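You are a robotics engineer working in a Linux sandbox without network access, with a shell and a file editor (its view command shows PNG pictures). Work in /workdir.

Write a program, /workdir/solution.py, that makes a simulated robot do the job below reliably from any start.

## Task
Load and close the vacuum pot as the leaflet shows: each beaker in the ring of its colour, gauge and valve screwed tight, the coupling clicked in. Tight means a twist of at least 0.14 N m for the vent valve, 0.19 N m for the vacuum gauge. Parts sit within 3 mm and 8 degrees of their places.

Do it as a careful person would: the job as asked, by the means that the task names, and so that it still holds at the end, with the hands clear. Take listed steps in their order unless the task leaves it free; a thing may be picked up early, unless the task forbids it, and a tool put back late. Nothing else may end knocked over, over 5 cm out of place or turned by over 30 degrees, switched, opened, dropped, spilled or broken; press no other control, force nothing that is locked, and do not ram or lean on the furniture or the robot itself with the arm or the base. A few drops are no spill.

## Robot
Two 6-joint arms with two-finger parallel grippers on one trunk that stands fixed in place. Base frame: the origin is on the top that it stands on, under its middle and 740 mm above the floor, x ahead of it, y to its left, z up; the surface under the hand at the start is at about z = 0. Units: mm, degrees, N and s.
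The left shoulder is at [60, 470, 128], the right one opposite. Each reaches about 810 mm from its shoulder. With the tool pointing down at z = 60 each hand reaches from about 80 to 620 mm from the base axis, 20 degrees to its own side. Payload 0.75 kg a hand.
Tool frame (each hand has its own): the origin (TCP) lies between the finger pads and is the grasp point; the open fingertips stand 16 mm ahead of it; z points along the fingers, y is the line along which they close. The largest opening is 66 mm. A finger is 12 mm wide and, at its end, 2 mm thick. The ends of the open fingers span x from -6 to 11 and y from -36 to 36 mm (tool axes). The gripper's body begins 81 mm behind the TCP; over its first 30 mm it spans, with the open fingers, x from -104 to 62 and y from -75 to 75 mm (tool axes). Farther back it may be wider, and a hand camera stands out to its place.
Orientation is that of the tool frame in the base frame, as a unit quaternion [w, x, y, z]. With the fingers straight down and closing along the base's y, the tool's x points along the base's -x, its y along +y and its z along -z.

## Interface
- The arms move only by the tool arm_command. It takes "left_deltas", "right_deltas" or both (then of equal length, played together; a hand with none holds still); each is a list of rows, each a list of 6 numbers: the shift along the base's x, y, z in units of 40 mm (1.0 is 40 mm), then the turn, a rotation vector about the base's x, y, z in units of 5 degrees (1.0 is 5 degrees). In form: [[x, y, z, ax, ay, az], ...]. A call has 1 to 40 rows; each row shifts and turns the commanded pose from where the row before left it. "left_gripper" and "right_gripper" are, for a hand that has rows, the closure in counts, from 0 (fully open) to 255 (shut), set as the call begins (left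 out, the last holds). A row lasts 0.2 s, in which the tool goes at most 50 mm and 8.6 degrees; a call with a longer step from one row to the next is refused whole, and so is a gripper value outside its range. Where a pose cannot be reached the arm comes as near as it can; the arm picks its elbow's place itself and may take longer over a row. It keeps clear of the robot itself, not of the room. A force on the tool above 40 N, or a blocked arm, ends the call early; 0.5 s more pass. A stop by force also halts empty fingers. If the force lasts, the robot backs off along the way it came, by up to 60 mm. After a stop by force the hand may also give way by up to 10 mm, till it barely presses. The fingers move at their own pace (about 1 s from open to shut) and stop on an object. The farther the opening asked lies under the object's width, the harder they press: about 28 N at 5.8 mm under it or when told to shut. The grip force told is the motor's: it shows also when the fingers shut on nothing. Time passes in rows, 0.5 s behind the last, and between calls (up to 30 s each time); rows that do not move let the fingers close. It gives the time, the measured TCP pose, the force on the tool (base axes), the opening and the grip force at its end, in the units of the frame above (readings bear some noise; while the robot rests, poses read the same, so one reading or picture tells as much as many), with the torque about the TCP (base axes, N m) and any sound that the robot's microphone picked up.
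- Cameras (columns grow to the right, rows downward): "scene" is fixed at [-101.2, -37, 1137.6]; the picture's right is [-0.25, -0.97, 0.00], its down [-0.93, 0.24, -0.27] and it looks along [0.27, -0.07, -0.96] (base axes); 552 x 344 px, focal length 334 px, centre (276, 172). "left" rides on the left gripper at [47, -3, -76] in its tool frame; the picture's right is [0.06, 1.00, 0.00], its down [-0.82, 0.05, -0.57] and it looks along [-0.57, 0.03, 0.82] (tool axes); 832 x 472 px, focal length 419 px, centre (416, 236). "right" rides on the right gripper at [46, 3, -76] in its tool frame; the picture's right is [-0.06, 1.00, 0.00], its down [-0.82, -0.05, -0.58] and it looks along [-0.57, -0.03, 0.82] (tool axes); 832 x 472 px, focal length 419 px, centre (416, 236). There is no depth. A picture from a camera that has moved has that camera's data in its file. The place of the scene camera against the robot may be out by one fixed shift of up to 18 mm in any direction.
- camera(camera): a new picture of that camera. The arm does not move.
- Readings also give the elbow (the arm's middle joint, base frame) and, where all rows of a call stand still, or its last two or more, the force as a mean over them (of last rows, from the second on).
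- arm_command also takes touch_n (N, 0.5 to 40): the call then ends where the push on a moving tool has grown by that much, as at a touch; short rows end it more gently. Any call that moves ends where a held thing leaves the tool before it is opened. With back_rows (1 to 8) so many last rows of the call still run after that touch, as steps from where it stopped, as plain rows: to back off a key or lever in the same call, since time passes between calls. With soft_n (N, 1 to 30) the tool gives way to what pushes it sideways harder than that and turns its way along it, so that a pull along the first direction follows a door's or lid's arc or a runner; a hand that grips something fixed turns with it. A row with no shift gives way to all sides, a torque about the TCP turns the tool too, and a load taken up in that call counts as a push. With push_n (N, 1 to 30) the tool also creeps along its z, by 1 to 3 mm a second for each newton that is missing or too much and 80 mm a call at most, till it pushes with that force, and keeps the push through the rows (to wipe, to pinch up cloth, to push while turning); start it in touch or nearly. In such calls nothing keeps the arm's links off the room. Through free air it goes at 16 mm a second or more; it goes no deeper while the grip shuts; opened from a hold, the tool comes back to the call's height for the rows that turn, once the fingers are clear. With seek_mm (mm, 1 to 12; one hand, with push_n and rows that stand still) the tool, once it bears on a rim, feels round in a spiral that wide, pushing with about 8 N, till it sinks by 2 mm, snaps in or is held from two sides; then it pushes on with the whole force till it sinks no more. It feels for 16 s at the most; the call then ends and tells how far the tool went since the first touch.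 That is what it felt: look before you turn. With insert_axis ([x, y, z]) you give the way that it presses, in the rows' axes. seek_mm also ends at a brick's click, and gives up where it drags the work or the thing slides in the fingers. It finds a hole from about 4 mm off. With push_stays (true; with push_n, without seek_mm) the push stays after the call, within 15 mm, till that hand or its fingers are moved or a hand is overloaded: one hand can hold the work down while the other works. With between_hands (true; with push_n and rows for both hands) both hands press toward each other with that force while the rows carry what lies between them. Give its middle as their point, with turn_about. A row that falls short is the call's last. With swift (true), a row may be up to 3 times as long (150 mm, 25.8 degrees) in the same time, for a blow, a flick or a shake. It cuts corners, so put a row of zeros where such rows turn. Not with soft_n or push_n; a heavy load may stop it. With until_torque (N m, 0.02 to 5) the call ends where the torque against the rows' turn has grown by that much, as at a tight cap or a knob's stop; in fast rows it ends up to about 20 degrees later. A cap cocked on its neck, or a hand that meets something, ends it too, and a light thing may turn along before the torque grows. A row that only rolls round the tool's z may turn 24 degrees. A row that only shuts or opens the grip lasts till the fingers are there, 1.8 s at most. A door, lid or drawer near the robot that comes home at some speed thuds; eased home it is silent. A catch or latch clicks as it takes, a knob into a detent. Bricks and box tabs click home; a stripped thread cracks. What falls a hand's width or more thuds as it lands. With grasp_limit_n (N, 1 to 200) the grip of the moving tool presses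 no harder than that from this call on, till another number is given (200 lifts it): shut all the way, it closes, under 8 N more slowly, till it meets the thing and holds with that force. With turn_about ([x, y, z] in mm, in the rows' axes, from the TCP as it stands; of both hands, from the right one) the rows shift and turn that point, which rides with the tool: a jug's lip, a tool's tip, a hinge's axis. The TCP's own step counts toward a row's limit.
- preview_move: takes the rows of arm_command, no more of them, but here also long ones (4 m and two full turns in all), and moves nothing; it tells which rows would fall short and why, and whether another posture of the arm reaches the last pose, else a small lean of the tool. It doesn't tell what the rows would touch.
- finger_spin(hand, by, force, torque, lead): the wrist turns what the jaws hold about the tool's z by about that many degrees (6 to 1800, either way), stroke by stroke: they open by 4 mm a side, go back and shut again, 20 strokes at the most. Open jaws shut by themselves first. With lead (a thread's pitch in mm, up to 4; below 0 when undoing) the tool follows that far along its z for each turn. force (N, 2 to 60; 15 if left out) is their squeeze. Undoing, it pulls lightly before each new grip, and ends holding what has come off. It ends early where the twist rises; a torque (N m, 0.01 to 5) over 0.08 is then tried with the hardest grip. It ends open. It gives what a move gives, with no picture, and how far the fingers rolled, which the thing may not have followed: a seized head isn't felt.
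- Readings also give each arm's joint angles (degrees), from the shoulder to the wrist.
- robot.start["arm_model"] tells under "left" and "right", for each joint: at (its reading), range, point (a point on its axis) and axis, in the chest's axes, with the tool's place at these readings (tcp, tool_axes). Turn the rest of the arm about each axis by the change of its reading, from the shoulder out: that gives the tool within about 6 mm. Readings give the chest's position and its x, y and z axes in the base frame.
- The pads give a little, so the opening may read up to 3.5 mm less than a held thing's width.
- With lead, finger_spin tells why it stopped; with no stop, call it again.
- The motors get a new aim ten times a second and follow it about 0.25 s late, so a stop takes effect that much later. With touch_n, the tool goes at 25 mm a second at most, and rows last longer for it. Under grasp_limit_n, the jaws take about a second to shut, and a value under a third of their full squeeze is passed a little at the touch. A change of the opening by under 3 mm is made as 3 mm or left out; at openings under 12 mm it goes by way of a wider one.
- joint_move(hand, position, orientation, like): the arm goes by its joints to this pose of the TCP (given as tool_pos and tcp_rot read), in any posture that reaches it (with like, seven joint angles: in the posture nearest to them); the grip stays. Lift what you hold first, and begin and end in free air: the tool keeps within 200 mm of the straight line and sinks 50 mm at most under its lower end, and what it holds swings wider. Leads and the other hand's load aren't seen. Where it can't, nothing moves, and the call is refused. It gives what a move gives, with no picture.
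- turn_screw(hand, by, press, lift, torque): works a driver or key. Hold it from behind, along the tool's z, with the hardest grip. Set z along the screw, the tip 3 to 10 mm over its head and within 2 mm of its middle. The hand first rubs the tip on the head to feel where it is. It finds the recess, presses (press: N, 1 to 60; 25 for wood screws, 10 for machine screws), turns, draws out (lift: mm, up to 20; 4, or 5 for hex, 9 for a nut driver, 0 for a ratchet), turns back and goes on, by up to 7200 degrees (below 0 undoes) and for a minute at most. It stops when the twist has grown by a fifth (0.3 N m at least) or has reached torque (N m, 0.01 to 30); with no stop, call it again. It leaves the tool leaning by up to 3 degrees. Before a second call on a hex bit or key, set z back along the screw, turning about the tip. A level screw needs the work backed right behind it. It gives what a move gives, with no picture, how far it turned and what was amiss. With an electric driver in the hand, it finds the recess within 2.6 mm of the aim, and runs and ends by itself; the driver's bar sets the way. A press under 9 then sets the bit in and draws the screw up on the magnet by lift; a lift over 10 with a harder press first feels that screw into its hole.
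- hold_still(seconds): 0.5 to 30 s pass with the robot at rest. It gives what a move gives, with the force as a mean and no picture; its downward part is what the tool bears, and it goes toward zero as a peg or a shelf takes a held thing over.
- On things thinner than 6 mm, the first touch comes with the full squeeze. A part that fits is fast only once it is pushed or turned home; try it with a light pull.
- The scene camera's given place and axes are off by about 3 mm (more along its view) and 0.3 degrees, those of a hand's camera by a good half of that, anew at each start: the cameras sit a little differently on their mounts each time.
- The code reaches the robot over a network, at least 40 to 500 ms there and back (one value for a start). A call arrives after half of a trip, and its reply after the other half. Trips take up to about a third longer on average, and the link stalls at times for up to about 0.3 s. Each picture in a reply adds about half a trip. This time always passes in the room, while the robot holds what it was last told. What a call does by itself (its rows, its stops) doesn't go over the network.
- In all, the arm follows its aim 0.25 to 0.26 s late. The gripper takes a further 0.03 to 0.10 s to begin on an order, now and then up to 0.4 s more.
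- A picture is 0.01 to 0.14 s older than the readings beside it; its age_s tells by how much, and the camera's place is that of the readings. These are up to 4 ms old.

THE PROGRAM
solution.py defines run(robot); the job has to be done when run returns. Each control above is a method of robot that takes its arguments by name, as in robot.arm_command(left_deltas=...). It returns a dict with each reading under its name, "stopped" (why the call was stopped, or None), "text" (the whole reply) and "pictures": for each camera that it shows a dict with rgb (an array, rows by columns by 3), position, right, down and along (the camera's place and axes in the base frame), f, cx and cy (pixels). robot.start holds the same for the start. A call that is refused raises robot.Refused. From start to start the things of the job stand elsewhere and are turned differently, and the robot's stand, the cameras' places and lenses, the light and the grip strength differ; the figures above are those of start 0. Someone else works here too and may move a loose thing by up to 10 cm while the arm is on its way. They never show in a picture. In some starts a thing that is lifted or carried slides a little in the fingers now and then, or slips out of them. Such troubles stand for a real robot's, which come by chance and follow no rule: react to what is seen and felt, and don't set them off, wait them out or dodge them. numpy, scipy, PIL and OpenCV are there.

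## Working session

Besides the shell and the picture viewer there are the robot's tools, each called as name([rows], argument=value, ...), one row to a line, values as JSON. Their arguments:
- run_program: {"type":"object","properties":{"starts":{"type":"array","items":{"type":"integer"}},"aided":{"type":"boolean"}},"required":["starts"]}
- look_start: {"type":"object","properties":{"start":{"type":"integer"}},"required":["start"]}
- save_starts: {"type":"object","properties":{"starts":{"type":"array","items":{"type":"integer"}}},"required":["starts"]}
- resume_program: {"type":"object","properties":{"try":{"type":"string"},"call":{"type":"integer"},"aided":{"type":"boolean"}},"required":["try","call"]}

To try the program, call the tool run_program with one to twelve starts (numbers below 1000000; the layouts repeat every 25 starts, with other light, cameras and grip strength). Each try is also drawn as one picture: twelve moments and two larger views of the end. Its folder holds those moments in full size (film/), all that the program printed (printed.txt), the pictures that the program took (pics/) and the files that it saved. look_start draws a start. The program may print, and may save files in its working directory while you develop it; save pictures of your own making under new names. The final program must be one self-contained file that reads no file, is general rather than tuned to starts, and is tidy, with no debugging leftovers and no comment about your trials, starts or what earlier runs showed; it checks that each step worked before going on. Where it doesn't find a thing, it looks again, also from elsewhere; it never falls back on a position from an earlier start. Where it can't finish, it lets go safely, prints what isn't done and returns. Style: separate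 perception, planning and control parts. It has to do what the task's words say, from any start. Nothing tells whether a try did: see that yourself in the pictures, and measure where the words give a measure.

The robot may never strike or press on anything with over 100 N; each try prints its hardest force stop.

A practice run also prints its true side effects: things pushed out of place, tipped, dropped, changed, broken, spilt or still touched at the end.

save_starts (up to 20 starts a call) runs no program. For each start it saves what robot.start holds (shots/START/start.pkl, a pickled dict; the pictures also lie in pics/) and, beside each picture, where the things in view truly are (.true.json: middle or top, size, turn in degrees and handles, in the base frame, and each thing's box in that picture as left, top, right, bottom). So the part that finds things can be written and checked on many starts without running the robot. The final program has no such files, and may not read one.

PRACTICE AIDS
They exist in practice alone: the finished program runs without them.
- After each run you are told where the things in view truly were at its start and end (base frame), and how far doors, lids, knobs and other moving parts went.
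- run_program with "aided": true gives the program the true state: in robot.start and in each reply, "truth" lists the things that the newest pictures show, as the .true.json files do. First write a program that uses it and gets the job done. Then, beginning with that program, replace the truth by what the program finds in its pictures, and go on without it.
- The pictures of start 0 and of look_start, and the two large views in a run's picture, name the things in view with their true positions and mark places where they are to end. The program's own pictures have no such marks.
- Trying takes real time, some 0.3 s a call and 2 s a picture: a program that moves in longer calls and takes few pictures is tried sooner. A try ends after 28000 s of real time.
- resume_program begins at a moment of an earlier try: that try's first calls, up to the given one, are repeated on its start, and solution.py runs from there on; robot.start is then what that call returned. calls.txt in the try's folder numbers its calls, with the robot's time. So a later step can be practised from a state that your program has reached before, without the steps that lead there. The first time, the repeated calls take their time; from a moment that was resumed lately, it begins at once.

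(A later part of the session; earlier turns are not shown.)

```bash
cd /workdir && cat src/25_scene.py
```

```text
# --------------------------------------------------------------------------------------
# Perception: where the things are
# --------------------------------------------------------------------------------------

def motions(offsets):
    """Poses of shifts and rotation vectors, six numbers each."""
    offsets = np.asarray(offsets, float)
    result = np.tile(np.eye(4), offsets.shape[:-1] + (1, 1))
    result[..., :3, :3] = Rotation.from_rotvec(np.radians(offsets[..., 3:])).as_matrix()
    result[..., :3, 3] = offsets[..., :3]
    return result


def offset_between(first, second):
    return pose_error(np.eye(4), inverse(first) @ second)


def variances(sideways, height, tilt, yaw):
    return np.diag(np.square([sideways, sideways, height, tilt, tilt, yaw], dtype=float))


def in_grip(along_pads, across_pads, swing, twist):
    """Covariance, in the tool's frame, of a thing that slides, swings and twists between the pads."""
    return np.diag(np.square([0.6 * along_pads, across_pads, along_pads, 0.25 * swing, swing, twist], dtype=float))


def carried(place):
    """How small motions of a frame show as motions of something fixed to it at `place`."""
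    back = place[:3, :3].T
    return np.block([[back, back @ np.radians(np.cross(place[:3, 3], np.eye(3)))], [np.zeros((3, 3)), back]])


SEARCH_REACH = 190.0
STANDING = variances(2, 0.1, 0.05, 2)
MISLAID = variances(30, 0.1, 0.05, 30)


def grid(*axes):
    return np.array(np.meshgrid(*axes, indexing="ij"), float).reshape(len(axes), -1).T


def steps_within(reach, step):
    count = int(np.ceil(reach / step))
    return np.arange(-count, count + 1) * step


def upright(place, z):
    return pose([place[0, 3], place[1, 3], z], about_z(yaw_of(place)))


class Thing:
    """Something on the table. Its `place` is given against the tool of the arm that holds it (`holder`), or
    against the thing that it has been put on (`base`), or else in the base frame."""

    def __init__(self, name, shape, foot_z):
        self.name, self.shape, self.foot_z = name, shape, foot_z
        self.place = pose([0, 0, foot_z])
        self.holder = self.base = None
        self.known = False

    @property
    def pose(self):
        if self.holder:
            return self.holder.tool @ self.place
        return self.base.pose @ self.place if self.base else self.place

    @property
    def stack(self):
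        """The thing itself and all that it rests on."""
        return [self] + (self.base.stack if self.base else [])

    @property
    def position(self):
        return self.pose[:3, 3]

    def rides_with(self, picture):
        """Whether it is held by the hand whose camera took the picture."""
        return self.holder is not None and self.holder.calibration is picture.calibration

    def seen_from(self, picture):
        """Its pose in a picture's camera frame."""
        if self.rides_with(picture):
            return inverse(picture.calibration.camera_in_tool()) @ self.place
        return inverse(picture.camera) @ self.pose

    def pixel_size(self, picture):
        """How many mm a pixel spans at its top."""
        return np.linalg.norm(apply(self.seen_from(picture), [0, 0, self.shape.height])) / picture.focal


class Sighting:
    """A shape fitted to the edges of one picture.

    `seen` is its pose in the camera's frame; an offset d from there has the log likelihood
    pull.d - d.information.d / 2. `support` is the share of its edges in view that the picture bears out.
    """

    def __init__(self, picture, outline, start, prior, window):
        self.picture, self.seen = picture, start
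        self.information, self.pull = np.zeros((6, 6)), np.zeros(6)
        self.support = self.count = 0
        points, tangents, numbers = outline
        stiffness = np.linalg.inv(prior)
        for width in np.r_[np.geomspace(window, 2.0, 2 + int(window / 2)), 2.0]:
            shown = picture.shows(apply(self.seen, points))
            if shown.sum() < 12:
                self.support = 0
                return
            self._refine(points[shown], tangents[shown], numbers[shown], width, start, stiffness)

    def _refine(self, points, tangents, numbers, window, start, stiffness):
        """One robust step. Each edge has an offset of its own, for errors of the model and for blur."""
        picture, rotation = self.picture, self.seen[:3, :3]
        placed = apply(self.seen, points)
        normals = picture.normals(placed, tangents @ rotation.T)
        misfit, quality = picture.edges_near(picture.project(placed), normals, window)
        scale = picture.focal / placed[:, 2:]
        outward = scale * np.c_[normals, -(normals * placed[:, :2]).sum(axis=1) / placed[:, 2]] @ rotation
        own = numbers[:, None] == np.unique(numbers)
        slopes = np.c_[outward, np.radians(np.cross(points, outward)), own]
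        restraint = np.diag(np.r_[np.zeros(6), 1 / (0.25 ** 2 + (0.12 * (scale.T @ own)[0] / own.sum(axis=0)) ** 2)])
        prior = np.pad(stiffness, (0, own.shape[1]))
        drift = np.pad(offset_between(start, self.seen), (0, own.shape[1]))
        noise, step = window / 4, np.zeros(slopes.shape[1])
        for _ in range(4):
            weights = quality / (noise ** 2 + (misfit - slopes @ step) ** 2)
            normal = slopes.T @ (weights[:, None] * slopes) + restraint
            step = np.linalg.solve(normal + prior, slopes.T @ (weights * misfit) - prior @ drift)
        self.seen = self.seen @ motions(step[:6])
        self.information = normal[:6, :6] - normal[:6, 6:] @ np.linalg.solve(normal[6:, 6:], normal[6:, :6])
        self.pull = stiffness @ (drift + step)[:6]
        self.count = len(points)
        self.support = float(np.mean((quality > 0) & (np.abs(misfit - slopes @ step) < 0.8)))
        self.detail = numbers, misfit - slopes[:, :6] @ step[:6], quality, scale[:, 0], picture.project(placed), normals


class Scene:
    """A Kalman filter over the errors of both arms and the places of all things."""

    GATE = 30.0
    NOISE = variances(0.15, 0.25, 0.15, 0.15)

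    def __init__(self, calibrations, things):
        self.calibrations, self.things = list(calibrations), list(things)
        sizes = [len(Calibration.SPREAD)] * len(self.calibrations) + [6] * len(self.things)
        self.slots = {member: slice(end - size, end)
                      for member, size, end in zip(self.calibrations + self.things, sizes, np.cumsum(sizes))}
        self.covariance = np.zeros((sum(sizes), sum(sizes)))
        self.dice = np.random.default_rng(0)
        for calibration in self.calibrations:
            self.forget(calibration, np.diag(Calibration.SPREAD ** 2))

    def forget(self, member, covariance):
        """Keep the estimate of an arm's errors or of a thing's place, but start its uncertainty afresh."""
        slot = self.slots[member]
        self.covariance[slot, :] = self.covariance[:, slot] = 0
        self.covariance[slot, slot] = covariance

    def loosen(self, thing, covariance):
        """Allow for a motion of a thing: in its own frame or, if it is held, in the tool's."""
        frame = carried(thing.place) if thing.holder else np.eye(6)
        self.covariance[self.slots[thing], self.slots[thing]] += frame @ covariance @ frame.T

    def put(self, thing, place, covariance, holder=None, base=None):
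        thing.place, thing.holder, thing.base, thing.known = place, holder, base, True
        self.forget(thing, 0)
        self.loosen(thing, covariance)

    def slopes(self, thing, picture):
        """How the thing's pose in a picture depends on the state."""
        seen = thing.seen_from(picture)
        slopes = np.zeros((6, len(self.covariance)))
        for member in thing.stack:
            slopes[:, self.slots[member]] = carried(inverse(member.pose) @ thing.pose)
        for calibration in {picture.calibration, thing.holder.calibration if thing.holder else picture.calibration}:
            for index, errors in enumerate(np.eye(len(Calibration.SPREAD)) * 1e-3):
                calibration.errors += errors
                slopes[:, self.slots[calibration].start + index] = offset_between(seen, thing.seen_from(picture)) / 1e-3
                calibration.errors -= errors
        return slopes

    def uncertainty(self, thing, picture):
        slopes = self.slopes(thing, picture)
        return slopes @ self.covariance @ slopes.T + self.NOISE

    def fuse(self, thing, sighting, roughness=1.0):
        """Take a sighting in, unless it is too surprising; returns how surprising it is."""
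        slopes = self.slopes(thing, sighting.picture)
        shared = self.covariance @ slopes.T
        expected = slopes @ shared + self.NOISE * roughness ** 2
        information = sighting.information
        predicted = offset_between(sighting.seen, thing.seen_from(sighting.picture))
        gain = np.linalg.inv(np.eye(6) + information @ expected)
        force = gain @ (sighting.pull - information @ predicted)
        final = predicted + expected @ force
        surprise = final @ information @ final - 2 * sighting.pull @ final + force @ expected @ force
        if surprise < self.GATE:
            change = shared @ force
            self.covariance -= shared @ gain @ information @ shared.T
            self.covariance = (self.covariance + self.covariance.T) / 2
            for calibration in self.calibrations:
                calibration.errors += change[self.slots[calibration]]
            for other in self.things:
                other.place = other.place @ motions(change[self.slots[other]])
        return surprise

    def hidden(self, thing, seen, points, picture):
        """Which points of a thing, at the pose `seen`, lie behind itself or another thing."""
        hidden = thing.shape.hides(points, inverse(seen)[:3, 3])
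        for other in self.things:
            if other.known and other is not thing:
                to_other = inverse(other.seen_from(picture))
                hidden |= other.shape.hides(apply(to_other @ seen, points), to_other[:3, 3])
        return hidden

    def fit(self, thing, picture, seen, prior, window):
        points, tangents, numbers = thing.shape.outline(inverse(seen)[:3, 3])
        open_view = ~self.hidden(thing, seen, points, picture)
        if open_view.sum() < 12:
            open_view[:] = False
        return Sighting(picture, (points[open_view], tangents[open_view], numbers[open_view]), seen, prior, window)

    def match(self, thing, picture, poses, blur):
        """How well the picture's edges and colours go with the thing at each of many poses in the camera's frame."""
        shape, middle = thing.shape, poses[len(poses) // 2]
        points, tangents = shape.sketch
        kept = ~shape.hides(points, inverse(middle)[:3, 3])
        rotations = poses[:, :3, :3].transpose(0, 2, 1).astype(np.float32)
        origins = poses[:, None, :3, 3].astype(np.float32)
        placed = points[kept].astype(np.float32) @ rotations + origins
        normals = picture.normals(placed, tangents[kept].astype(np.float32) @ rotations)
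        field = picture.measure("edges", blur, placed)
        scores = np.mean(field[..., 0] * (normals[..., 0] ** 2 - normals[..., 1] ** 2)
                         + field[..., 1] * 2 * normals[..., 0] * normals[..., 1], axis=1)
        for colour, patch in shape.patches:
            shares = picture.measure(colour, blur, patch.astype(np.float32) @ rotations + origins)
            scores += 0.6 / len(shape.patches) * shares.mean(axis=1)
        return scores

    def search(self, thing, pictures, reach, turning=0.0):
        """The offsets from its place, within `reach` and `turning`, at which the thing matches the pictures best."""
        views = [(picture, thing.seen_from(picture)) for picture in pictures]
        pixel = min(thing.pixel_size(picture) for picture in pictures)
        deviations = np.sqrt(np.diag(self.uncertainty(thing, pictures[0])))
        rise, tilt = deviations[2], deviations[3:5].max()
        rises = [0.0] if rise * thing.shape.radius < 500 * pixel ** 2 else [-1.3 * rise, 0.0, 1.3 * rise]

        def scores(offsets, step):
            blur, poses = float(np.ceil(1.1 * step / pixel)) / 2, motions(offsets)
            return sum(self.match(thing, picture, seen @ poses, blur) for picture, seen in views)

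        def refine(peak):
            for scale in (1.0, 0.7, 0.45, 0.3):
                fineness = max(scale * step, 2 * pixel)
                if thing.shape.keyed and scale in (1.0, 0.45):
                    near = grid(*peak[:5], steps_within(turning, fineness))
                    peak = near[np.argmax(scores(near, fineness))]
                ray = inverse(views[0][1] @ motions(peak))[:3, 3]
                draws = scale * self.dice.normal(size=(150, 6)) * [step / 2, step / 2, rise, tilt, tilt, step * thing.shape.keyed]
                draws[:, :2] += draws[:, 2:3] * np.clip(ray[:2] / ray[2], -2, 2)
                near = peak + np.vstack([np.zeros(6), draws])
                rated = scores(near, fineness)
                peak = near[np.argmax(rated)]
            return rated.max(), peak

        step = max(4 * pixel, reach / (50 if thing.shape.radius < 50 else 32))
        offsets = grid(steps_within(reach, step), steps_within(reach, step), rises, 0, 0, 0)
        offsets = offsets[self.is_vacant(thing, apply(thing.pose, offsets[:, :3]))]
        coarse, found = scores(offsets, step) if len(offsets) else np.zeros(1), []
        least = max(0.6 * coarse.max(), 0.02)
        while len(found) < 5 and coarse.max() > least:
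            peak = offsets[np.argmax(coarse)]
            coarse[np.hypot(*(offsets - peak)[:, :2].T) < 2.5 * step] = -np.inf
            found.append(refine(peak))
        found.sort(key=lambda candidate: -candidate[0])
        return [peak for score, peak in found if score >= 0.8 * found[0][0]]

    def search_grip(self, thing, picture, spread):
        """The offsets, drawn from the uncertainty of a held thing's place, at which it matches the picture best."""
        seen, root = thing.seen_from(picture), np.linalg.cholesky(spread)

        def ranked(centre, scale, count, blur):
            offsets = centre + scale * self.dice.normal(size=(count, 6)) @ root.T
            return offsets[np.argsort(-self.match(thing, picture, seen @ motions(offsets), blur))]

        peaks = ranked(np.zeros(6), 1.2, 3000, 3.0)[:16:2]
        for scale, blur in ((0.3, 2.0), (0.15, 1.5), (0.07, 1.0)):
            peaks = [ranked(peak, scale, 120, blur)[0] for peak in peaks]
        return [np.zeros(6)] + peaks

    def is_vacant(self, thing, positions):
        """Whether no other thing of a like size is known to stand at each of the positions."""
        vacant = np.ones(len(positions), bool)
        for other in self.things:
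            if other.known and other is not thing and max(other.shape.radius, thing.shape.radius) < 30:
                apart = positions - other.position
                vacant &= (np.hypot(apart[:, 0], apart[:, 1]) > other.shape.radius) | (np.abs(apart[:, 2]) > 30)
        return vacant

    def sight(self, thing, picture, reach=0.0, turning=0.0):
        """Fit the thing where it is expected, or within `reach` of there; None if it does not show."""
        seen, spread = thing.seen_from(picture), self.uncertainty(thing, picture)
        pixel = thing.pixel_size(picture)
        deviations = np.sqrt(np.diag(spread))
        reach, turning = max(reach, 3 * deviations[:2].max()), max(turning, min(3 * deviations[5], 180))
        blur = np.hypot(0.5 * deviations[2], thing.shape.radius * np.radians(deviations[3:5].max())) / pixel
        if thing.holder and max(reach, 3 * deviations[2]) > 6 * pixel:
            offsets = self.search_grip(thing, picture, spread)
        elif reach > 3 * pixel and not thing.holder:
            offsets = self.search(thing, [picture], reach, turning)
        else:
            offsets = [np.zeros(6)]
        support, share = (0.55, 0.15) if reach > 6 else (0.42, 0.05)
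        if thing.rides_with(picture):
            support = 0.6 if reach > 6 else 0.67
        prior = spread + variances(3 * pixel, 0.1, 0.1, 1.5)
        windows = [3.5] if blur < 1.5 else [3.5, 7.0]
        fits = [self.fit(thing, picture, seen @ motions(offset), prior, window) for offset in offsets for window in windows]
        fits = [fit for fit in fits if fit.support > support and fit.count >= max(20, share * thing.shape.size)]
        return max(fits, key=lambda fit: fit.support * fit.count ** 0.5, default=None)

    def observe(self, thing, picture):
        """Refine a known thing's place, and the arm's errors, by a picture; returns whether it showed there."""
        sighting = self.sight(thing, picture)
        return sighting is not None and self.fuse(thing, sighting) < self.GATE

    def track(self, things, pictures, drifts):
        """Observe things that rest on one another, allowing ever more drift; returns whether any of them showed."""
        covariance = self.covariance.copy()
        for drift in drifts:
            for thing in things:
                self.loosen(thing, drift)
            if any([self.observe(thing, picture) for thing in things for picture in pictures]):
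                return True
        self.covariance = covariance
        return False

    def calibrate(self, anchor, pictures):
        """A first estimate of an arm's errors from one large thing, which may be moved between two pictures."""
        calibration, height = pictures[0].calibration, anchor.place[2, 3]
        sightings = []
        for picture in pictures:
            sighting = self.sight(anchor, picture, SEARCH_REACH, 40 if sightings else 180)
            if sighting and sighting.support > 0.6:
                sightings.append(sighting)
                anchor.place = upright(picture.camera @ sighting.seen, height)
        if len(sightings) < 4:
            return False

        def explain(moved_at):
            calibration.errors[:] = 0
            for roughness in (20, 6, 4):
                self.forget(calibration, np.diag(Calibration.SPREAD ** 2))
                cost = 8.0 if moved_at else 0.0
                for number, sighting in enumerate(sightings):
                    if number in (0, moved_at):
                        self.put(anchor, upright(sighting.picture.camera @ sighting.seen, height), MISLAID)
                    cost += min(self.fuse(anchor, sighting, roughness), self.GATE)
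            return cost + np.sum((calibration.errors / Calibration.SPREAD) ** 2)

        explain(min(range(len(sightings)), key=explain))
        return True

    def discover(self, thing, pictures, reach):
        """Look for a standing thing, with all that it rests on, within `reach` of its place in several pictures at once."""
        bottom, origin = thing.stack[-1], thing.pose
        place = bottom.place
        for offset in self.search(thing, pictures, reach, 180):
            bottom.place = upright(origin @ motions(offset) @ inverse(origin) @ place, place[2, 3])
            if any(self.sight(thing, picture) for picture in pictures):
                return True
        bottom.place = place
        return False

    def reconcile(self, pictures, roughness):
        """Estimate everything afresh from pictures of standing things, starting from what is known so far."""
        things = [thing for thing in self.things if thing.known]
        sightings = [(thing, self.sight(thing, picture)) for picture in pictures for thing in things]
        sightings = sorted((pair for pair in sightings if pair[1]), key=lambda pair: -pair[1].support * pair[1].count)
        for calibration in self.calibrations:
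            self.forget(calibration, np.diag(Calibration.SPREAD ** 2))
        for thing in things:
            self.put(thing, upright(thing.place, thing.foot_z), MISLAID)
        for thing, sighting in sightings:
            self.fuse(thing, sighting, roughness)

    def resin_brightness(self, beaker, picture):
        """Log brightness of the resin in a beaker, leaving out glare; NaN where it does not show."""
        seen = beaker.seen_from(picture)
        shown = picture.shows(apply(seen, RESIN)) & ~self.hidden(beaker, seen, RESIN + [0, 0, 0.5], picture)
        if shown.mean() < 0.5:
            return np.nan
        return np.percentile(sample(picture.tones()[2], picture.project(apply(seen, RESIN[shown]))[None]), 30)
```

```bash
cd /workdir && cat src/40_plan.py
```

```text
# --------------------------------------------------------------------------------------
# Planning: views, grasps and seats
# --------------------------------------------------------------------------------------

TRAVEL_HEIGHT = 195.0

# Views that cover the right arm's half of the table: target, heading, pitch, distance. The left arm's are mirrored.
SURVEY = [((150, -280, 10), -90, 0, 300), ((170, -280, 10), -40, 15, 280), ((150, -260, 10), 0, -10, 330),
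          ((150, -240, 10), 60, -20, 330), ((190, -20, 40), 70, -10, 290), ((190, -20, 40), 120, -5, 260),
          ((120, -240, 10), 135, 0, 300), ((120, -260, 10), 190, -10, 320)]


def view_pose(arm, target, heading, pitch, distance):
    """The tool pose at which the camera looks at a target from a distance."""
    tool = tool_pose([0, 0, 0], heading, pitch)
    camera = tool @ arm.calibration.camera_in_tool()
    return shifted(tool, target - apply(camera, [0, 0, distance]))


def survey_poses(arm, turned=0.0):
    sign = MIRROR[arm.side]
    views = (view_pose(arm, np.multiply(target, [1, sign, 1]), sign * (heading + turned), pitch, distance)
             for target, heading, pitch, distance in SURVEY)
    return list(filter(arm.reaches, views))


def poses_showing(arm, position, count):
    """Those survey poses, in their order, that have a position nearest to the middle of the picture."""
    def off_centre(tool):
        seen = apply(inverse(tool @ arm.calibration.camera_in_tool()), position)
        return np.arctan2(np.hypot(seen[0] / 1.5, seen[1]), seen[2])

    poses = survey_poses(arm)
    return [poses[index] for index in sorted(np.argsort([off_centre(tool) for tool in poses])[:count])]


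def rest_pose(side):
    return tool_pose([230, -330 * MIRROR[side], 250], 30 * MIRROR[side])


def watch_pose(side, pot):
    """From where a free hand looks on, clear of the other hand at work over the pot."""
    return tool_pose(pot.position + [-15, -220 * MIRROR[side], 145], 86 * MIRROR[side], 30)


def finger_room(tool, opening, neighbours):
    """How near the open fingers come to other things."""
    fingers = apply(tool, [[0, sign * (opening / 2 + 6), 0] for sign in (1, -1)])[:, :2]
    return min((np.linalg.norm(fingers - other.position[:2], axis=1).min() - other.shape.radius
                for other in neighbours), default=np.inf)


class Part:
    """A thing, how it is gripped and where the leaflet wants it: at `seat` in the frame of the thing `base`.

    The TCP grips `grip_height` over the part's foot, where the part is `width` wide. On its way down to
    the seat the part is lined up at each of the `stages`, which are heights over the seat. A fitting is
    `engaged` once it stays in its port by itself, and `fastened` once it is tight or has clicked.
    """

    grip_height = width = opening = 0.0
    release_opening = None
    grip_force = FIRM
    weight = 0.0
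    stages = ()
    watched = False
    slack = (0.8, 2.0, 1.0, 8.0)
    tolerance = 2.8
    unsteady = in_grip(0.8, 0.8, 1.5, 2.0)
    sagging = in_grip(1.2, 0.2, 1.5, 0.5)

    def __init__(self, thing, base, seat):
        self.thing, self.base, self.seat = thing, base, pose(seat)
        self.arm = self.picked_at = None
        self.engaged = self.fastened = self.placed = False

    def target(self, lift=0.0):
        return shifted(self.base.pose @ self.seat, [0, 0, lift])

    def misplacement(self):
        """How far the part is from its seat, in mm, and in degrees of tilt or, if that matters, of turn."""
        offset = offset_between(self.target(), self.thing.pose)
        return np.linalg.norm(offset[:3]), np.linalg.norm(offset[3:] * [1, 1, self.thing.shape.keyed])

    def grip_point(self):
        return apply(self.thing.pose, [0, 0, self.grip_height])

    def grasps(self, side, neighbours):
        """Tool poses for gripping the part, the best first."""
        middle = azimuth(side, self.thing.position)
        tools = [tool_pose(self.grip_point(), middle + turned * MIRROR[side]) for turned in (0, -20, 20, -40, 40, -60, 60, -80, 80)]
        return sorted(tools, key=lambda tool: -min(finger_room(tool, self.opening, neighbours), 15))

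    def headings(self, side):
        """Headings for the hand that puts a round part down, the best first."""
        return [azimuth(side, self.target()[:3, 3])]

    def holding_pose(self, arm, place, heading):
        """The tool pose that has the held part at `place`; a round part is turned to give the tool a heading."""
        tool = place @ inverse(self.thing.place)
        if self.thing.shape.keyed:
            return tool
        return place @ pose([0, 0, 0], about_z(heading - heading_of(tool))) @ inverse(self.thing.place)


class Carrier(Part):
    grip_height, width, opening, weight = 46.0, 15.0, 40.0, 0.1
    stages = (80.0, 44.0)
    watched = True
    slack = (0.6, 2.0, 0.8, 0.5)

    def grasps(self, side, neighbours):
        """The post is gripped so that the hand looks away from its shoulder once the notch is at the rib."""
        heading = azimuth(side, self.base.position) + yaw_of(self.thing.pose) - yaw_of(self.target())
        return [tool_pose(self.grip_point(), heading + turned * MIRROR[side]) for turned in (20, 0, 45, -45, 90, -90)]


class Beaker(Part):
    grip_height, width, opening, release_opening, grip_force, weight = 48.0, 36.5, 54.0, 48.0, 15.0, 0.05
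    stages = (72.0, 19.0)

    def headings(self, side):
        """The fingers close across the line to the carrier's post, where they have most room."""
        outward = bearing(self.target()[:3, 3] - self.base.position)
        return sorted((outward, outward + 180), key=lambda heading: abs(wrap(heading - super(Beaker, self).headings(side)[0])))


class Ring(Part):
    grip_height, width, opening, release_opening, weight = 21.0, 8.8, 30.0, 20.0, 0.06
    stages = (30.0, 11.0)
    watched = True
    slack = (0.7, 2.0, 0.7, 8.0)
    unsteady = in_grip(1.0, 0.8, 3.0, 4.0)

    def grasps(self, side, neighbours):
        """By its wall, on the side away from the robot."""
        return [tool_pose(self.grip_point() + 87 * direction((heading - 90) * MIRROR[side]), heading * MIRROR[side])
                for heading in (90, 60, 30, 0)]

    def headings(self, side):
        return [heading * MIRROR[side] for heading in (90, 60, 30, 0)]


class Lid(Part):
    grip_height, width, opening, weight = 44.0, 21.9, 44.0, 0.4
    stages = (30.0, 17.0)
    watched = True
    slack = (0.7, 2.0, 0.7, 1.0)

    def grasps(self, side, neighbours):
        return [tool_pose(self.grip_point(), yaw_of(self.thing.pose) + 90 * MIRROR[side])]


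class Fitting(Part):
    """It goes into a port of the lid: `depth` deep when home, and FREE_DEPTH deep without turning or pushing."""

    FREE_DEPTH = 4.0
    depth = 0.0
    slack, last_slack = (0.8, 2.0, 1.2, 8.0), (0.45, 3.0, 2.2, 12.0)
    unsteady = in_grip(0.4, 0.5, 1.2, 0.1)
    sagging = in_grip(0.2, 0.1, 0.5, 0.1)

    def __init__(self, thing, lid, port):
        super().__init__(thing, lid, [0, port, LID.height - self.depth])

    def insertion(self):
        """How deep its foot is in the port."""
        return self.target(self.depth)[2, 3] - self.thing.position[2]


class PortSearch:
    """Where to try a fitting next, as an offset from the place at which the camera shows its port."""

    PLAY = 0.9

    def __init__(self):
        self.spots = grid(steps_within(3, 0.25), steps_within(3, 0.25), 0)
        self.chances = np.exp(-np.linalg.norm(self.spots, axis=1) / 0.6)
        self.swerves = [np.zeros(3)]

    def _near(self, offset):
        return np.hypot(*(self.spots - offset)[:, :2].T) < self.PLAY

    def aim(self):
        """The likeliest spot, less what the arm tends to swerve on its way down."""
        return max(self.spots, key=lambda spot: self.chances[self._near(spot)].sum()) - np.mean(self.swerves, axis=0)

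    def missed(self, landing):
        self.swerves.append((landing - self.aim()) * [1, 1, 0])
        self.chances[self._near(landing)] *= 0.2


class Threaded(Fitting):
    """It is screwed in by TURN degrees, in strokes that make use of the wrist's range."""

    PITCH, TURN, STROKE = 1.5, 1440.0, 320.0
    depth = 10.0
    running_force = tight = 0.0

    def __init__(self, thing, lid, port):
        super().__init__(thing, lid, port)
        self.turned, self.twists = 0.0, []

    def tightness(self):
        """The last twists felt, beyond the friction of the first ones, as a multiple of what counts as tight."""
        if len(self.twists) < 2:
            return 0.0
        friction = np.median(self.twists[:5]) if len(self.twists) > 4 else 0.15
        return (np.mean(self.twists[-2:]) - min(friction, 0.15)) / self.tight

    def stroke_start(self, side):
        """The heading from which the wrist can turn a whole stroke."""
        return azimuth(side, self.target()[:3, 3]) + self.STROKE / 2

    def regrip_pose(self, side):
        """Round the fitting as it stands, at the height that its turns so far have brought it to."""
        point = self.target(self.grip_height + self.PITCH * max(self.TURN - self.turned, 0) / 360)[:3, 3]
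        return tool_pose([*self.grip_point()[:2], point[2]], self.stroke_start(side))

    def headings(self, side):
        """Looking across the lid's bar, the camera sees the ports on both sides of the fingers."""
        return [yaw_of(self.base.pose) + 180, self.stroke_start(side)]


class Gauge(Threaded):
    grip_height, width, opening, release_opening, weight = 37.0, 44.7, 66.0, 57.0, 0.08
    running_force, tight = 6.0, 0.19


class Valve(Threaded):
    grip_height, width, opening, release_opening, weight = 38.0, 24.5, 44.0, 36.0, 0.04
    running_force, tight = 11.0, 0.14


class Coupling(Fitting):
    """It is carried by its sleeve, and pushed home by fingers that close on its barb and bear on the sleeve."""

    BARB_HEIGHT, BARB_WIDTH = 53.0, 8.5
    grip_height, width, opening, release_opening, weight = 32.5, 16.5, 32.0, 25.0, 0.03
    depth = 14.0

    def regrip_pose(self, side):
        port = self.target()[:3, 3]
        return tool_pose([*port[:2], self.thing.position[2] + self.BARB_HEIGHT], azimuth(side, port))

    def grasps(self, side, neighbours):
        """Close to the shoulder the hand has to lean outwards and grip with the near edge of its pads."""
        outward = azimuth(side, self.thing.position)
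        return [tool_pose(self.grip_point() + offset * direction(outward), outward - 10 * MIRROR[side], -15)
                for offset in (4, 5.5, 7, 8.5)]

    def headings(self, side):
        return [super().headings(side)[0] + turned * MIRROR[side] for turned in (10, -10)]
```

```bash
cd /workdir && cat src/50_job.py
```

```text
# --------------------------------------------------------------------------------------
# The job
# --------------------------------------------------------------------------------------

class Job:
    """The leaflet's steps, each one checked by eye and done again if need be."""

    ATTEMPTS = 8
    PORT_TRIES = 8
    STANDING_DRIFTS = (variances(0.3, 0, 0, 0.2), variances(3, 0, 0, 3))
    HELD_DRIFTS = (in_grip(0.15, 0.05, 0.2, 0.2), in_grip(1.5, 0.3, 2, 1), in_grip(5, 0.5, 6, 4))

    def __init__(self, robot):
        self.arms = {side: Arm(robot, side) for side in SIDES}
        self.pot = Thing("pot", POT, 0.0)
        self.carrier = Thing("carrier", CARRIER, BOARD_TOP)
        self.lid = Thing("lid", LID, BOARD_TOP)
        self.ring = Thing("sealing ring", RING, BOARD_TOP)
        self.beakers = [Thing(f"{colour} beaker", RED_BEAKER if colour == "red" else PLAIN_BEAKER, BOARD_TOP)
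                        for colour, _ in SEATS]
        self.parts = [Carrier(self.carrier, self.pot, [0, 0, 8.3]),
                      *(Beaker(beaker, self.carrier, [*seat, 4.0]) for beaker, (_, seat) in zip(self.beakers, SEATS)),
                      Ring(self.ring, self.pot, [0, 0, 69.0]),
                      Lid(self.lid, self.pot, [0, 0, 68.0]),
                      Gauge(Thing("vacuum gauge", GAUGE, BOARD_TOP + 7), self.lid, 0.0),
                      Valve(Thing("vent valve", VALVE, BOARD_TOP + 7), self.lid, PORT_SPACING),
                      Coupling(Thing("hose coupling", COUPLING, BOARD_TOP + 3), self.lid, -PORT_SPACING)]
        self.scene = Scene([arm.calibration for arm in self.arms.values()],
                           [self.pot] + [part.thing for part in self.parts])

    # Looking

    def tour(self, arm, poses):
        """Pictures from each of the poses."""
        pictures = []
        for tool in poses:
            arm.travel(tool, TRAVEL_HEIGHT - 40, 45)
            pictures.append(arm.snap())
        return pictures

    def rest(self, arm):
        if not arm.is_at(rest_pose(arm.side), (20, 20, 10, 10)):
            arm.travel(rest_pose(arm.side), TRAVEL_HEIGHT, 45)

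    def other(self, arm):
        return self.arms["left" if arm.side == "right" else "right"]

    def survey(self):
        """Calibrate each arm on a large thing and find all things; looks round again while something is missing."""
        pictures = {side: [] for side in SIDES}
        anchors = {"left": self.carrier, "right": self.ring}
        calibrated = set()
        for turned in (0, 15, -15):
            for side, arm in self.arms.items():
                pictures[side] = self.tour(arm, survey_poses(arm, turned))
                self.rest(arm)
                if side not in calibrated:
                    anchors[side].place = pose([150, -250 * MIRROR[side], BOARD_TOP])
                    if self.scene.calibrate(anchors[side], pictures[side]):
                        calibrated.add(side)
                        self.scene.put(anchors[side], anchors[side].place, STANDING)
                        self.scene.discover(anchors[side], pictures[side][-4:], 5)
            if len(calibrated) == len(SIDES):
                self.discover_all(pictures)
                for roughness in (3, 1):
                    self.scene.reconcile(pictures["left"] + pictures["right"], roughness)
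                if all(thing.known for thing in self.scene.things) and self.tell_white_from_grey(pictures["right"] + pictures["left"]):
                    return
        raise Setback("not found: " + ", ".join(thing.name for thing in self.scene.things if not thing.known))

    def discover_all(self, pictures):
        """Search each half of the table, first for the things with most to show."""
        for thing in sorted(self.scene.things, key=lambda thing: thing.shape is PLAIN_BEAKER):
            for side in SIDES if thing is self.lid else SIDES[::-1]:
                if not thing.known:
                    middle = [150, 0 if thing is self.pot else -250 * MIRROR[side], thing.foot_z]
                    self.scene.put(thing, pose(middle), STANDING)
                    thing.known = self.scene.discover(thing, pictures[side], SEARCH_REACH)

    def tell_white_from_grey(self, pictures):
        white, grey = (beaker for beaker in self.beakers if beaker.shape is PLAIN_BEAKER)
        gaps = np.array([self.scene.resin_brightness(white, picture) - self.scene.resin_brightness(grey, picture)
                         for picture in pictures])
        gaps = gaps[np.isfinite(gaps)]
        if len(gaps) and np.median(gaps) < 0:
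            places = white.place, grey.place
            self.scene.put(white, places[1], STANDING)
            self.scene.put(grey, places[0], STANDING)
        return len(gaps) > 0

    def find_again(self, thing):
        """Look from several sides for a thing that is no longer where it was. The closed pot is known by its lid."""
        landmark = self.lid if thing is self.pot and self.lid.base else thing
        before = upright(thing.pose, thing.position[2])
        arm = self.arms["left" if thing.position[1] > 0 else "right"]
        if any(other.holder is arm for other in self.scene.things):
            arm = self.other(arm)
        self.rest(self.other(arm))
        arm.grip(FULL_OPENING)
        for count, reach in ((3, 115), (len(SURVEY), SEARCH_REACH)):
            pictures = self.tour(arm, poses_showing(arm, before[:3, 3], count))
            for height in dict.fromkeys([before[2, 3], thing.foot_z]):
                self.scene.put(thing, at_height(before, height), variances(2, 4, 0.05, 2))
                thing.known = (self.scene.discover(landmark, pictures, reach)
                               and self.scene.track([landmark], pictures, self.STANDING_DRIFTS))
                if thing.known:
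                    return
        raise Setback(f"the {thing.name} is nowhere to be seen")

    def look(self, arms, *things):
        """Bring the places of the things up to date; it is a setback if one of them does not show."""
        pictures = [arm.snap() for arm in arms]
        for thing in things:
            members = thing.stack if thing in self.seated else [thing]
            if not self.scene.track(members, pictures, self.HELD_DRIFTS if thing.holder else self.STANDING_DRIFTS):
                members[-1].known = thing.holder is not None
                raise Setback(f"the {thing.name} is not where it was")

    @property
    def seated(self):
        return [self.pot] + [part.thing for part in self.parts if part.placed]

    # Handling

    def grasp_for(self, part, arm):
        """The best grasp that the arm can take, as a pose against the part's position."""
        neighbours = [thing for thing in self.scene.things
                      if thing.known and thing is not part.thing and thing.shape.radius < 30]
        for tool in part.grasps(arm.side, neighbours):
            if arm.is_free(tool):
                return shifted(tool, -part.thing.position)
        raise Setback(f"the {part.thing.name} is out of reach")

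    def pick(self, part, arm):
        """Come down on a part, looking all the way, grip it and lift it."""
        thing = part.thing
        arm.grip(FULL_OPENING)
        above = part.grasps(arm.side, [])[0]
        arm.travel(shifted(above, [0, 0, 100]), TRAVEL_HEIGHT)
        self.look([arm], thing)
        grasp = self.grasp_for(part, arm)
        arm.move(shifted(grasp, thing.position + [0, 0, 45]))
        self.look([arm], thing)
        arm.grip(part.opening)
        arm.settle(shifted(grasp, thing.position + [0, 0, 45]), (1.5, 4, 1, 2))
        arm.move(shifted(grasp, thing.position), 15)
        self.look([arm], thing)
        arm.settle(shifted(grasp, thing.position), (0.7, 1.0, 0.8, 2), tries=6)
        self.take(part, arm, part.grip_force)
        arm.load, part.picked_at = part.weight, arm.tool
        arm.move(shifted(arm.tool, [0, 0, 30]), 8)
        self.scene.loosen(thing, part.sagging)

    def take(self, part, arm, force, width=None):
        width = width or part.width
        for _ in range(3):
            arm.grip(0, force)
            if arm.opening < width + 1.5:
                break
        if abs(arm.opening - width) > 3.5:
            opening = arm.opening
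            arm.grip(part.opening)
            raise Setback(f"the fingers stopped at {opening} mm, which is not the {part.thing.name}")
        self.scene.put(part.thing, inverse(arm.tool) @ part.thing.pose, part.unsteady, arm)

    def let_go(self, part, arm, spread):
        arm.load = 0.0
        self.scene.put(part.thing, inverse(part.base.pose) @ part.thing.pose, spread, base=part.base)
        arm.grip(part.release_opening or part.opening)

    def line_up(self, part, arms, lift, heading, drop=0.0, offset=(0, 0, 0)):
        """Hold the part, as the cameras see it, so that sinking by `drop` brings it to `lift` over its seat."""
        arm, thing = arms[0], part.thing

        def goal():
            return arm.above(part.holding_pose(arm, shifted(part.target(lift), offset), heading), drop)

        if not arm.is_near(goal()):
            height = self.carrying_height(part, arm)
            arm.travel(arm.lifted(goal(), height), height, 25)
            self.look(arms, thing, part.base)
        if not arm.is_at(goal(), (3, 3, 2, 8), thing.place[:3, 3]):
            arm.move(goal(), 12)
        for _ in range(6):
            self.look(arms, thing, part.base)
            if arm.is_at(goal(), np.multiply(part.slack, 1.4), thing.place[:3, 3]):
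                return
            arm.settle(goal(), part.slack, thing.place[:3, 3], tries=16)

    def carrying_height(self, part, arm):
        """The TCP's height at which the held part clears what stands in and on the pot."""
        top = max(thing.position[2] + thing.shape.height for thing in self.seated)
        return top + 22 + (arm.tool[2, 3] - part.thing.position[2])

    def heading_for(self, part, arm):
        for heading in part.headings(arm.side):
            if arm.reaches(part.holding_pose(arm, part.target(15), heading)):
                return heading
        raise Setback(f"the place for the {part.thing.name} is out of reach")

    def set_down(self, part, arms):
        """Lower a part onto its seat and let it go there."""
        arm, thing = arms[0], part.thing
        heading = self.heading_for(part, arm)
        for lift in part.stages:
            self.line_up(part, arms, lift, heading)
        goal = arm.above(part.holding_pose(arm, part.target(), heading), 4)
        arm.move(goal, 6, free=False)
        self.look(arms, thing)
        if part.misplacement()[0] < 9 and part.misplacement()[1] < 4:
            arm.settle(arm.above(part.holding_pose(arm, part.target(), heading), 4), part.slack, thing.place[:3, 3], 4)
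            arm.sink(thing.position[2] - part.target()[2, 3] + 0.5, 2.5)
        distance, angle = part.misplacement()
        if distance > part.tolerance + 0.7 or angle > 4:
            raise Setback(f"the {thing.name} is caught {distance:.1f} mm and {angle:.1f} degrees from its seat")
        self.let_go(part, arm, variances(1.0, 1.5, 0.8, 1.0))

    def insert(self, part, arm):
        """Bring a fitting's foot into its port, feeling round the place that the camera shows."""
        heading, search = self.heading_for(part, arm), PortSearch()
        for _ in range(self.PORT_TRIES):
            self.line_up(part, [arm], part.depth, heading, 7.0, search.aim())
            arm.sink(-4.0 - part.insertion(), 3.0)
            on_rim = part.holding_pose(arm, shifted(part.target(part.depth), search.aim()), heading)
            arm.settle(arm.above(on_rim, -part.insertion()), part.last_slack, part.thing.place[:3, 3])
            arm.sink(part.FREE_DEPTH - part.insertion(), 3.0)
            landing = part.thing.position - part.target()[:3, 3]
            if self.goes_in(part, arm):
                return
            search.missed(landing)
            arm.back_off(7.0 + part.insertion())
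        raise Setback(f"the {part.thing.name} does not enter its port")

    def goes_in(self, part, arm):
        """Whether a fitting that has been let down on its port slides in, with a light push if it rubs."""
        if part.insertion() < 1.0:
            return False
        for _ in range(3):
            if part.insertion() < part.FREE_DEPTH - 1.0:
                arm.press(5.0)
        self.look([arm], part.thing)
        return part.insertion() > 0.55 * part.FREE_DEPTH

    def screw_in(self, part, arm):
        """Run a fitting in with a light grip, which spares the lid, and tighten it with a firm one."""
        for _ in range(12):
            if part.thing.holder is None:
                self.regrip(part, arm)
            stroke = part.STROKE / 2 - arm.rolled
            last = part.turned + stroke > part.TURN - 60
            self.take(part, arm, FIRM if last else part.running_force)
            arm.press(4.0)
            if last:
                part.fastened = self.tighten(part, arm)
            else:
                arm.roll(stroke, part.PITCH * stroke / 360)
                if not part.engaged:
                    self.check_thread(part, arm, stroke)
                part.engaged, part.turned = True, part.turned + stroke
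            self.let_go(part, arm, variances(0.7, 1.0, 0.5, 0.1))
            if part.fastened:
                return
            arm.roll(-part.STROKE / 2 - arm.rolled)
        raise Setback(f"the {part.thing.name} does not come tight")

    def check_thread(self, part, arm, stroke):
        """The first stroke must have drawn the fitting in; if not, it is undone before the fingers let go."""
        self.scene.loosen(part.thing, part.unsteady)
        self.look([arm], part.thing)
        if part.insertion() < part.FREE_DEPTH - 1.0:
            arm.roll(-stroke - 10)
            self.take(part, arm, FIRM)
            raise Setback(f"the thread of the {part.thing.name} does not take")

    def regrip(self, part, arm):
        """Bring the open fingers round a fitting that stands in its port."""
        self.look([arm], part.thing)
        goal = part.regrip_pose(arm.side)
        if not arm.is_at(goal, (3, 4, 2, 8)):
            arm.travel(goal, TRAVEL_HEIGHT, 12)
            self.look([arm], part.thing)
            goal = part.regrip_pose(arm.side)
        arm.settle(goal, (0.6, 2.0, 0.8, 8))

    def tighten(self, part, arm):
        """Turn on in small steps until the twist has grown well over what counts as tight."""
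        free = max(part.TURN - part.turned - 60, 0)
        if free:
            arm.roll(free, part.PITCH * free / 360)
        part.turned += free
        while part.tightness() < 1.45 and arm.rolled < part.STROKE / 2 + 5:
            step = 2.0 if part.tightness() > 0.4 else 4.0
            arm.roll(step, part.PITCH * step / 360)
            part.turned += step
            part.twists.append(arm.twist)
        return part.tightness() >= 1.45

    def click_in(self, part, arm):
        """Push the coupling in until it stands firm, take a better hold and push on until it clicks."""
        clicks = arm.clicks

        def push(forces, depth=np.inf):
            for force in forces:
                if arm.clicks == clicks and part.insertion() < depth:
                    arm.press(force)

        if not part.engaged:
            push((8, 10, 12))
            self.look([arm], part.thing)
            if part.insertion() < part.FREE_DEPTH + 1.5:
                raise Setback(f"the {part.thing.name} sticks in the mouth of its port")
            part.engaged = True
            push((14, 17, 20), part.depth - 3.5)
            self.let_go(part, arm, variances(0.7, 1.0, 1.5, 0.1))
        if arm.clicks == clicks:
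            self.regrip(part, arm)
            self.take(part, arm, FIRM, part.BARB_WIDTH)
            push((10, 14, 18, 22, 24, 26, 28, 30, 32, 34, 36))
            self.let_go(part, arm, variances(0.7, 1.5, 1.0, 0.1))
        if arm.clicks == clicks:
            raise Setback(f"the {part.thing.name} does not click")
        part.fastened = True
        self.scene.put(part.thing, part.seat, variances(0.7, 0.4, 1.0, 0.1), base=part.base)

    def inspect(self, part, arms):
        """Draw back and see whether the part sits where it should."""
        arm, thing = arms[0], part.thing
        arm.move(arm.lifted(arm.tool, part.target()[2, 3] + part.grip_height + 35), 12)
        arm.grip(FULL_OPENING)
        self.look(arms, thing, part.base)
        distance, angle = part.misplacement()
        if distance > part.tolerance or angle > 5:
            raise Setback(f"the {thing.name} is {distance:.1f} mm and {angle:.1f} degrees from its seat")
        self.scene.put(thing, upright(thing.place, part.seat[2, 3]), variances(0.5, 0.15, 0.05, 0.4), base=part.base)
        part.placed = True

    # The steps

    def attempt(self, part):
        for thing in (self.pot, part.thing):
            if not thing.known:
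                self.find_again(thing)
        arm = part.arm = part.arm or self.arms["left" if part.thing.position[1] > 0 else "right"]
        arms = [arm, self.other(arm)] if part.watched else [arm]
        if part.watched:
            arms[1].grip(FULL_OPENING)
            arms[1].travel(watch_pose(arms[1].side, self.pot), TRAVEL_HEIGHT)
        else:
            self.rest(self.other(arm))
        if not part.engaged:
            if part.thing.holder is None:
                self.pick(part, arm)
            if isinstance(part, Fitting):
                self.insert(part, arm)
            else:
                self.set_down(part, arms)
        if isinstance(part, Threaded) and not part.fastened:
            self.screw_in(part, arm)
        if isinstance(part, Coupling) and not part.fastened:
            self.click_in(part, arm)
        self.inspect(part, arms)

    def recover(self, part):
        """After a setback: notice what has left the fingers and get the hand clear."""
        arm = part.arm
        if part.thing.holder and part.engaged:
            self.let_go(part, arm, variances(0.7, 2.5, 1.0, 0.1))
        if part.thing.holder and arm.opening < part.width - 3.5:
            self.let_go(part, arm, STANDING)
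            part.thing.known = False
        if arm and arm.tool[2, 3] < TRAVEL_HEIGHT - 30:
            arm.back_off(12)

    def fit(self, part):
        for _ in range(self.ATTEMPTS):
            try:
                return self.attempt(part)
            except Setback as setback:
                print(f"Setback: {setback}.")
                with contextlib.suppress(Setback):
                    self.recover(part)
        raise Setback(f"the {part.thing.name} could not be fitted")

    def put_back(self, part):
        """Set a part that is still in the hand down where it came from, unless it stands in its port."""
        arm = part.arm
        with contextlib.suppress(Setback):
            if not part.engaged:
                above = arm.above(part.picked_at, 8)
                arm.travel(above, self.carrying_height(part, arm), 20)
                arm.settle(above, part.slack)
                arm.sink(10, 3.0)
        self.let_go(part, arm, STANDING)

    def withdraw(self):
        """Leave both hands empty and clear of the work."""
        for part in self.parts:
            with contextlib.suppress(Setback):
                if part.thing.holder:
                    self.put_back(part)
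        for arm in sorted(self.arms.values(), key=lambda arm: abs(arm.tool[1, 3]), reverse=True):
            with contextlib.suppress(Setback):
                self.rest(arm)

    def run(self):
        self.survey()
        for part in self.parts:
            self.fit(part)


def run(robot):
    job = Job(robot)
    try:
        job.run()
        print("The vacuum pot is loaded and closed.")
    except (Setback, np.linalg.LinAlgError) as failure:
        print(f"Giving up: {failure}. Not done:", ", ".join(part.thing.name for part in job.parts if not part.placed))
    job.withdraw()
```

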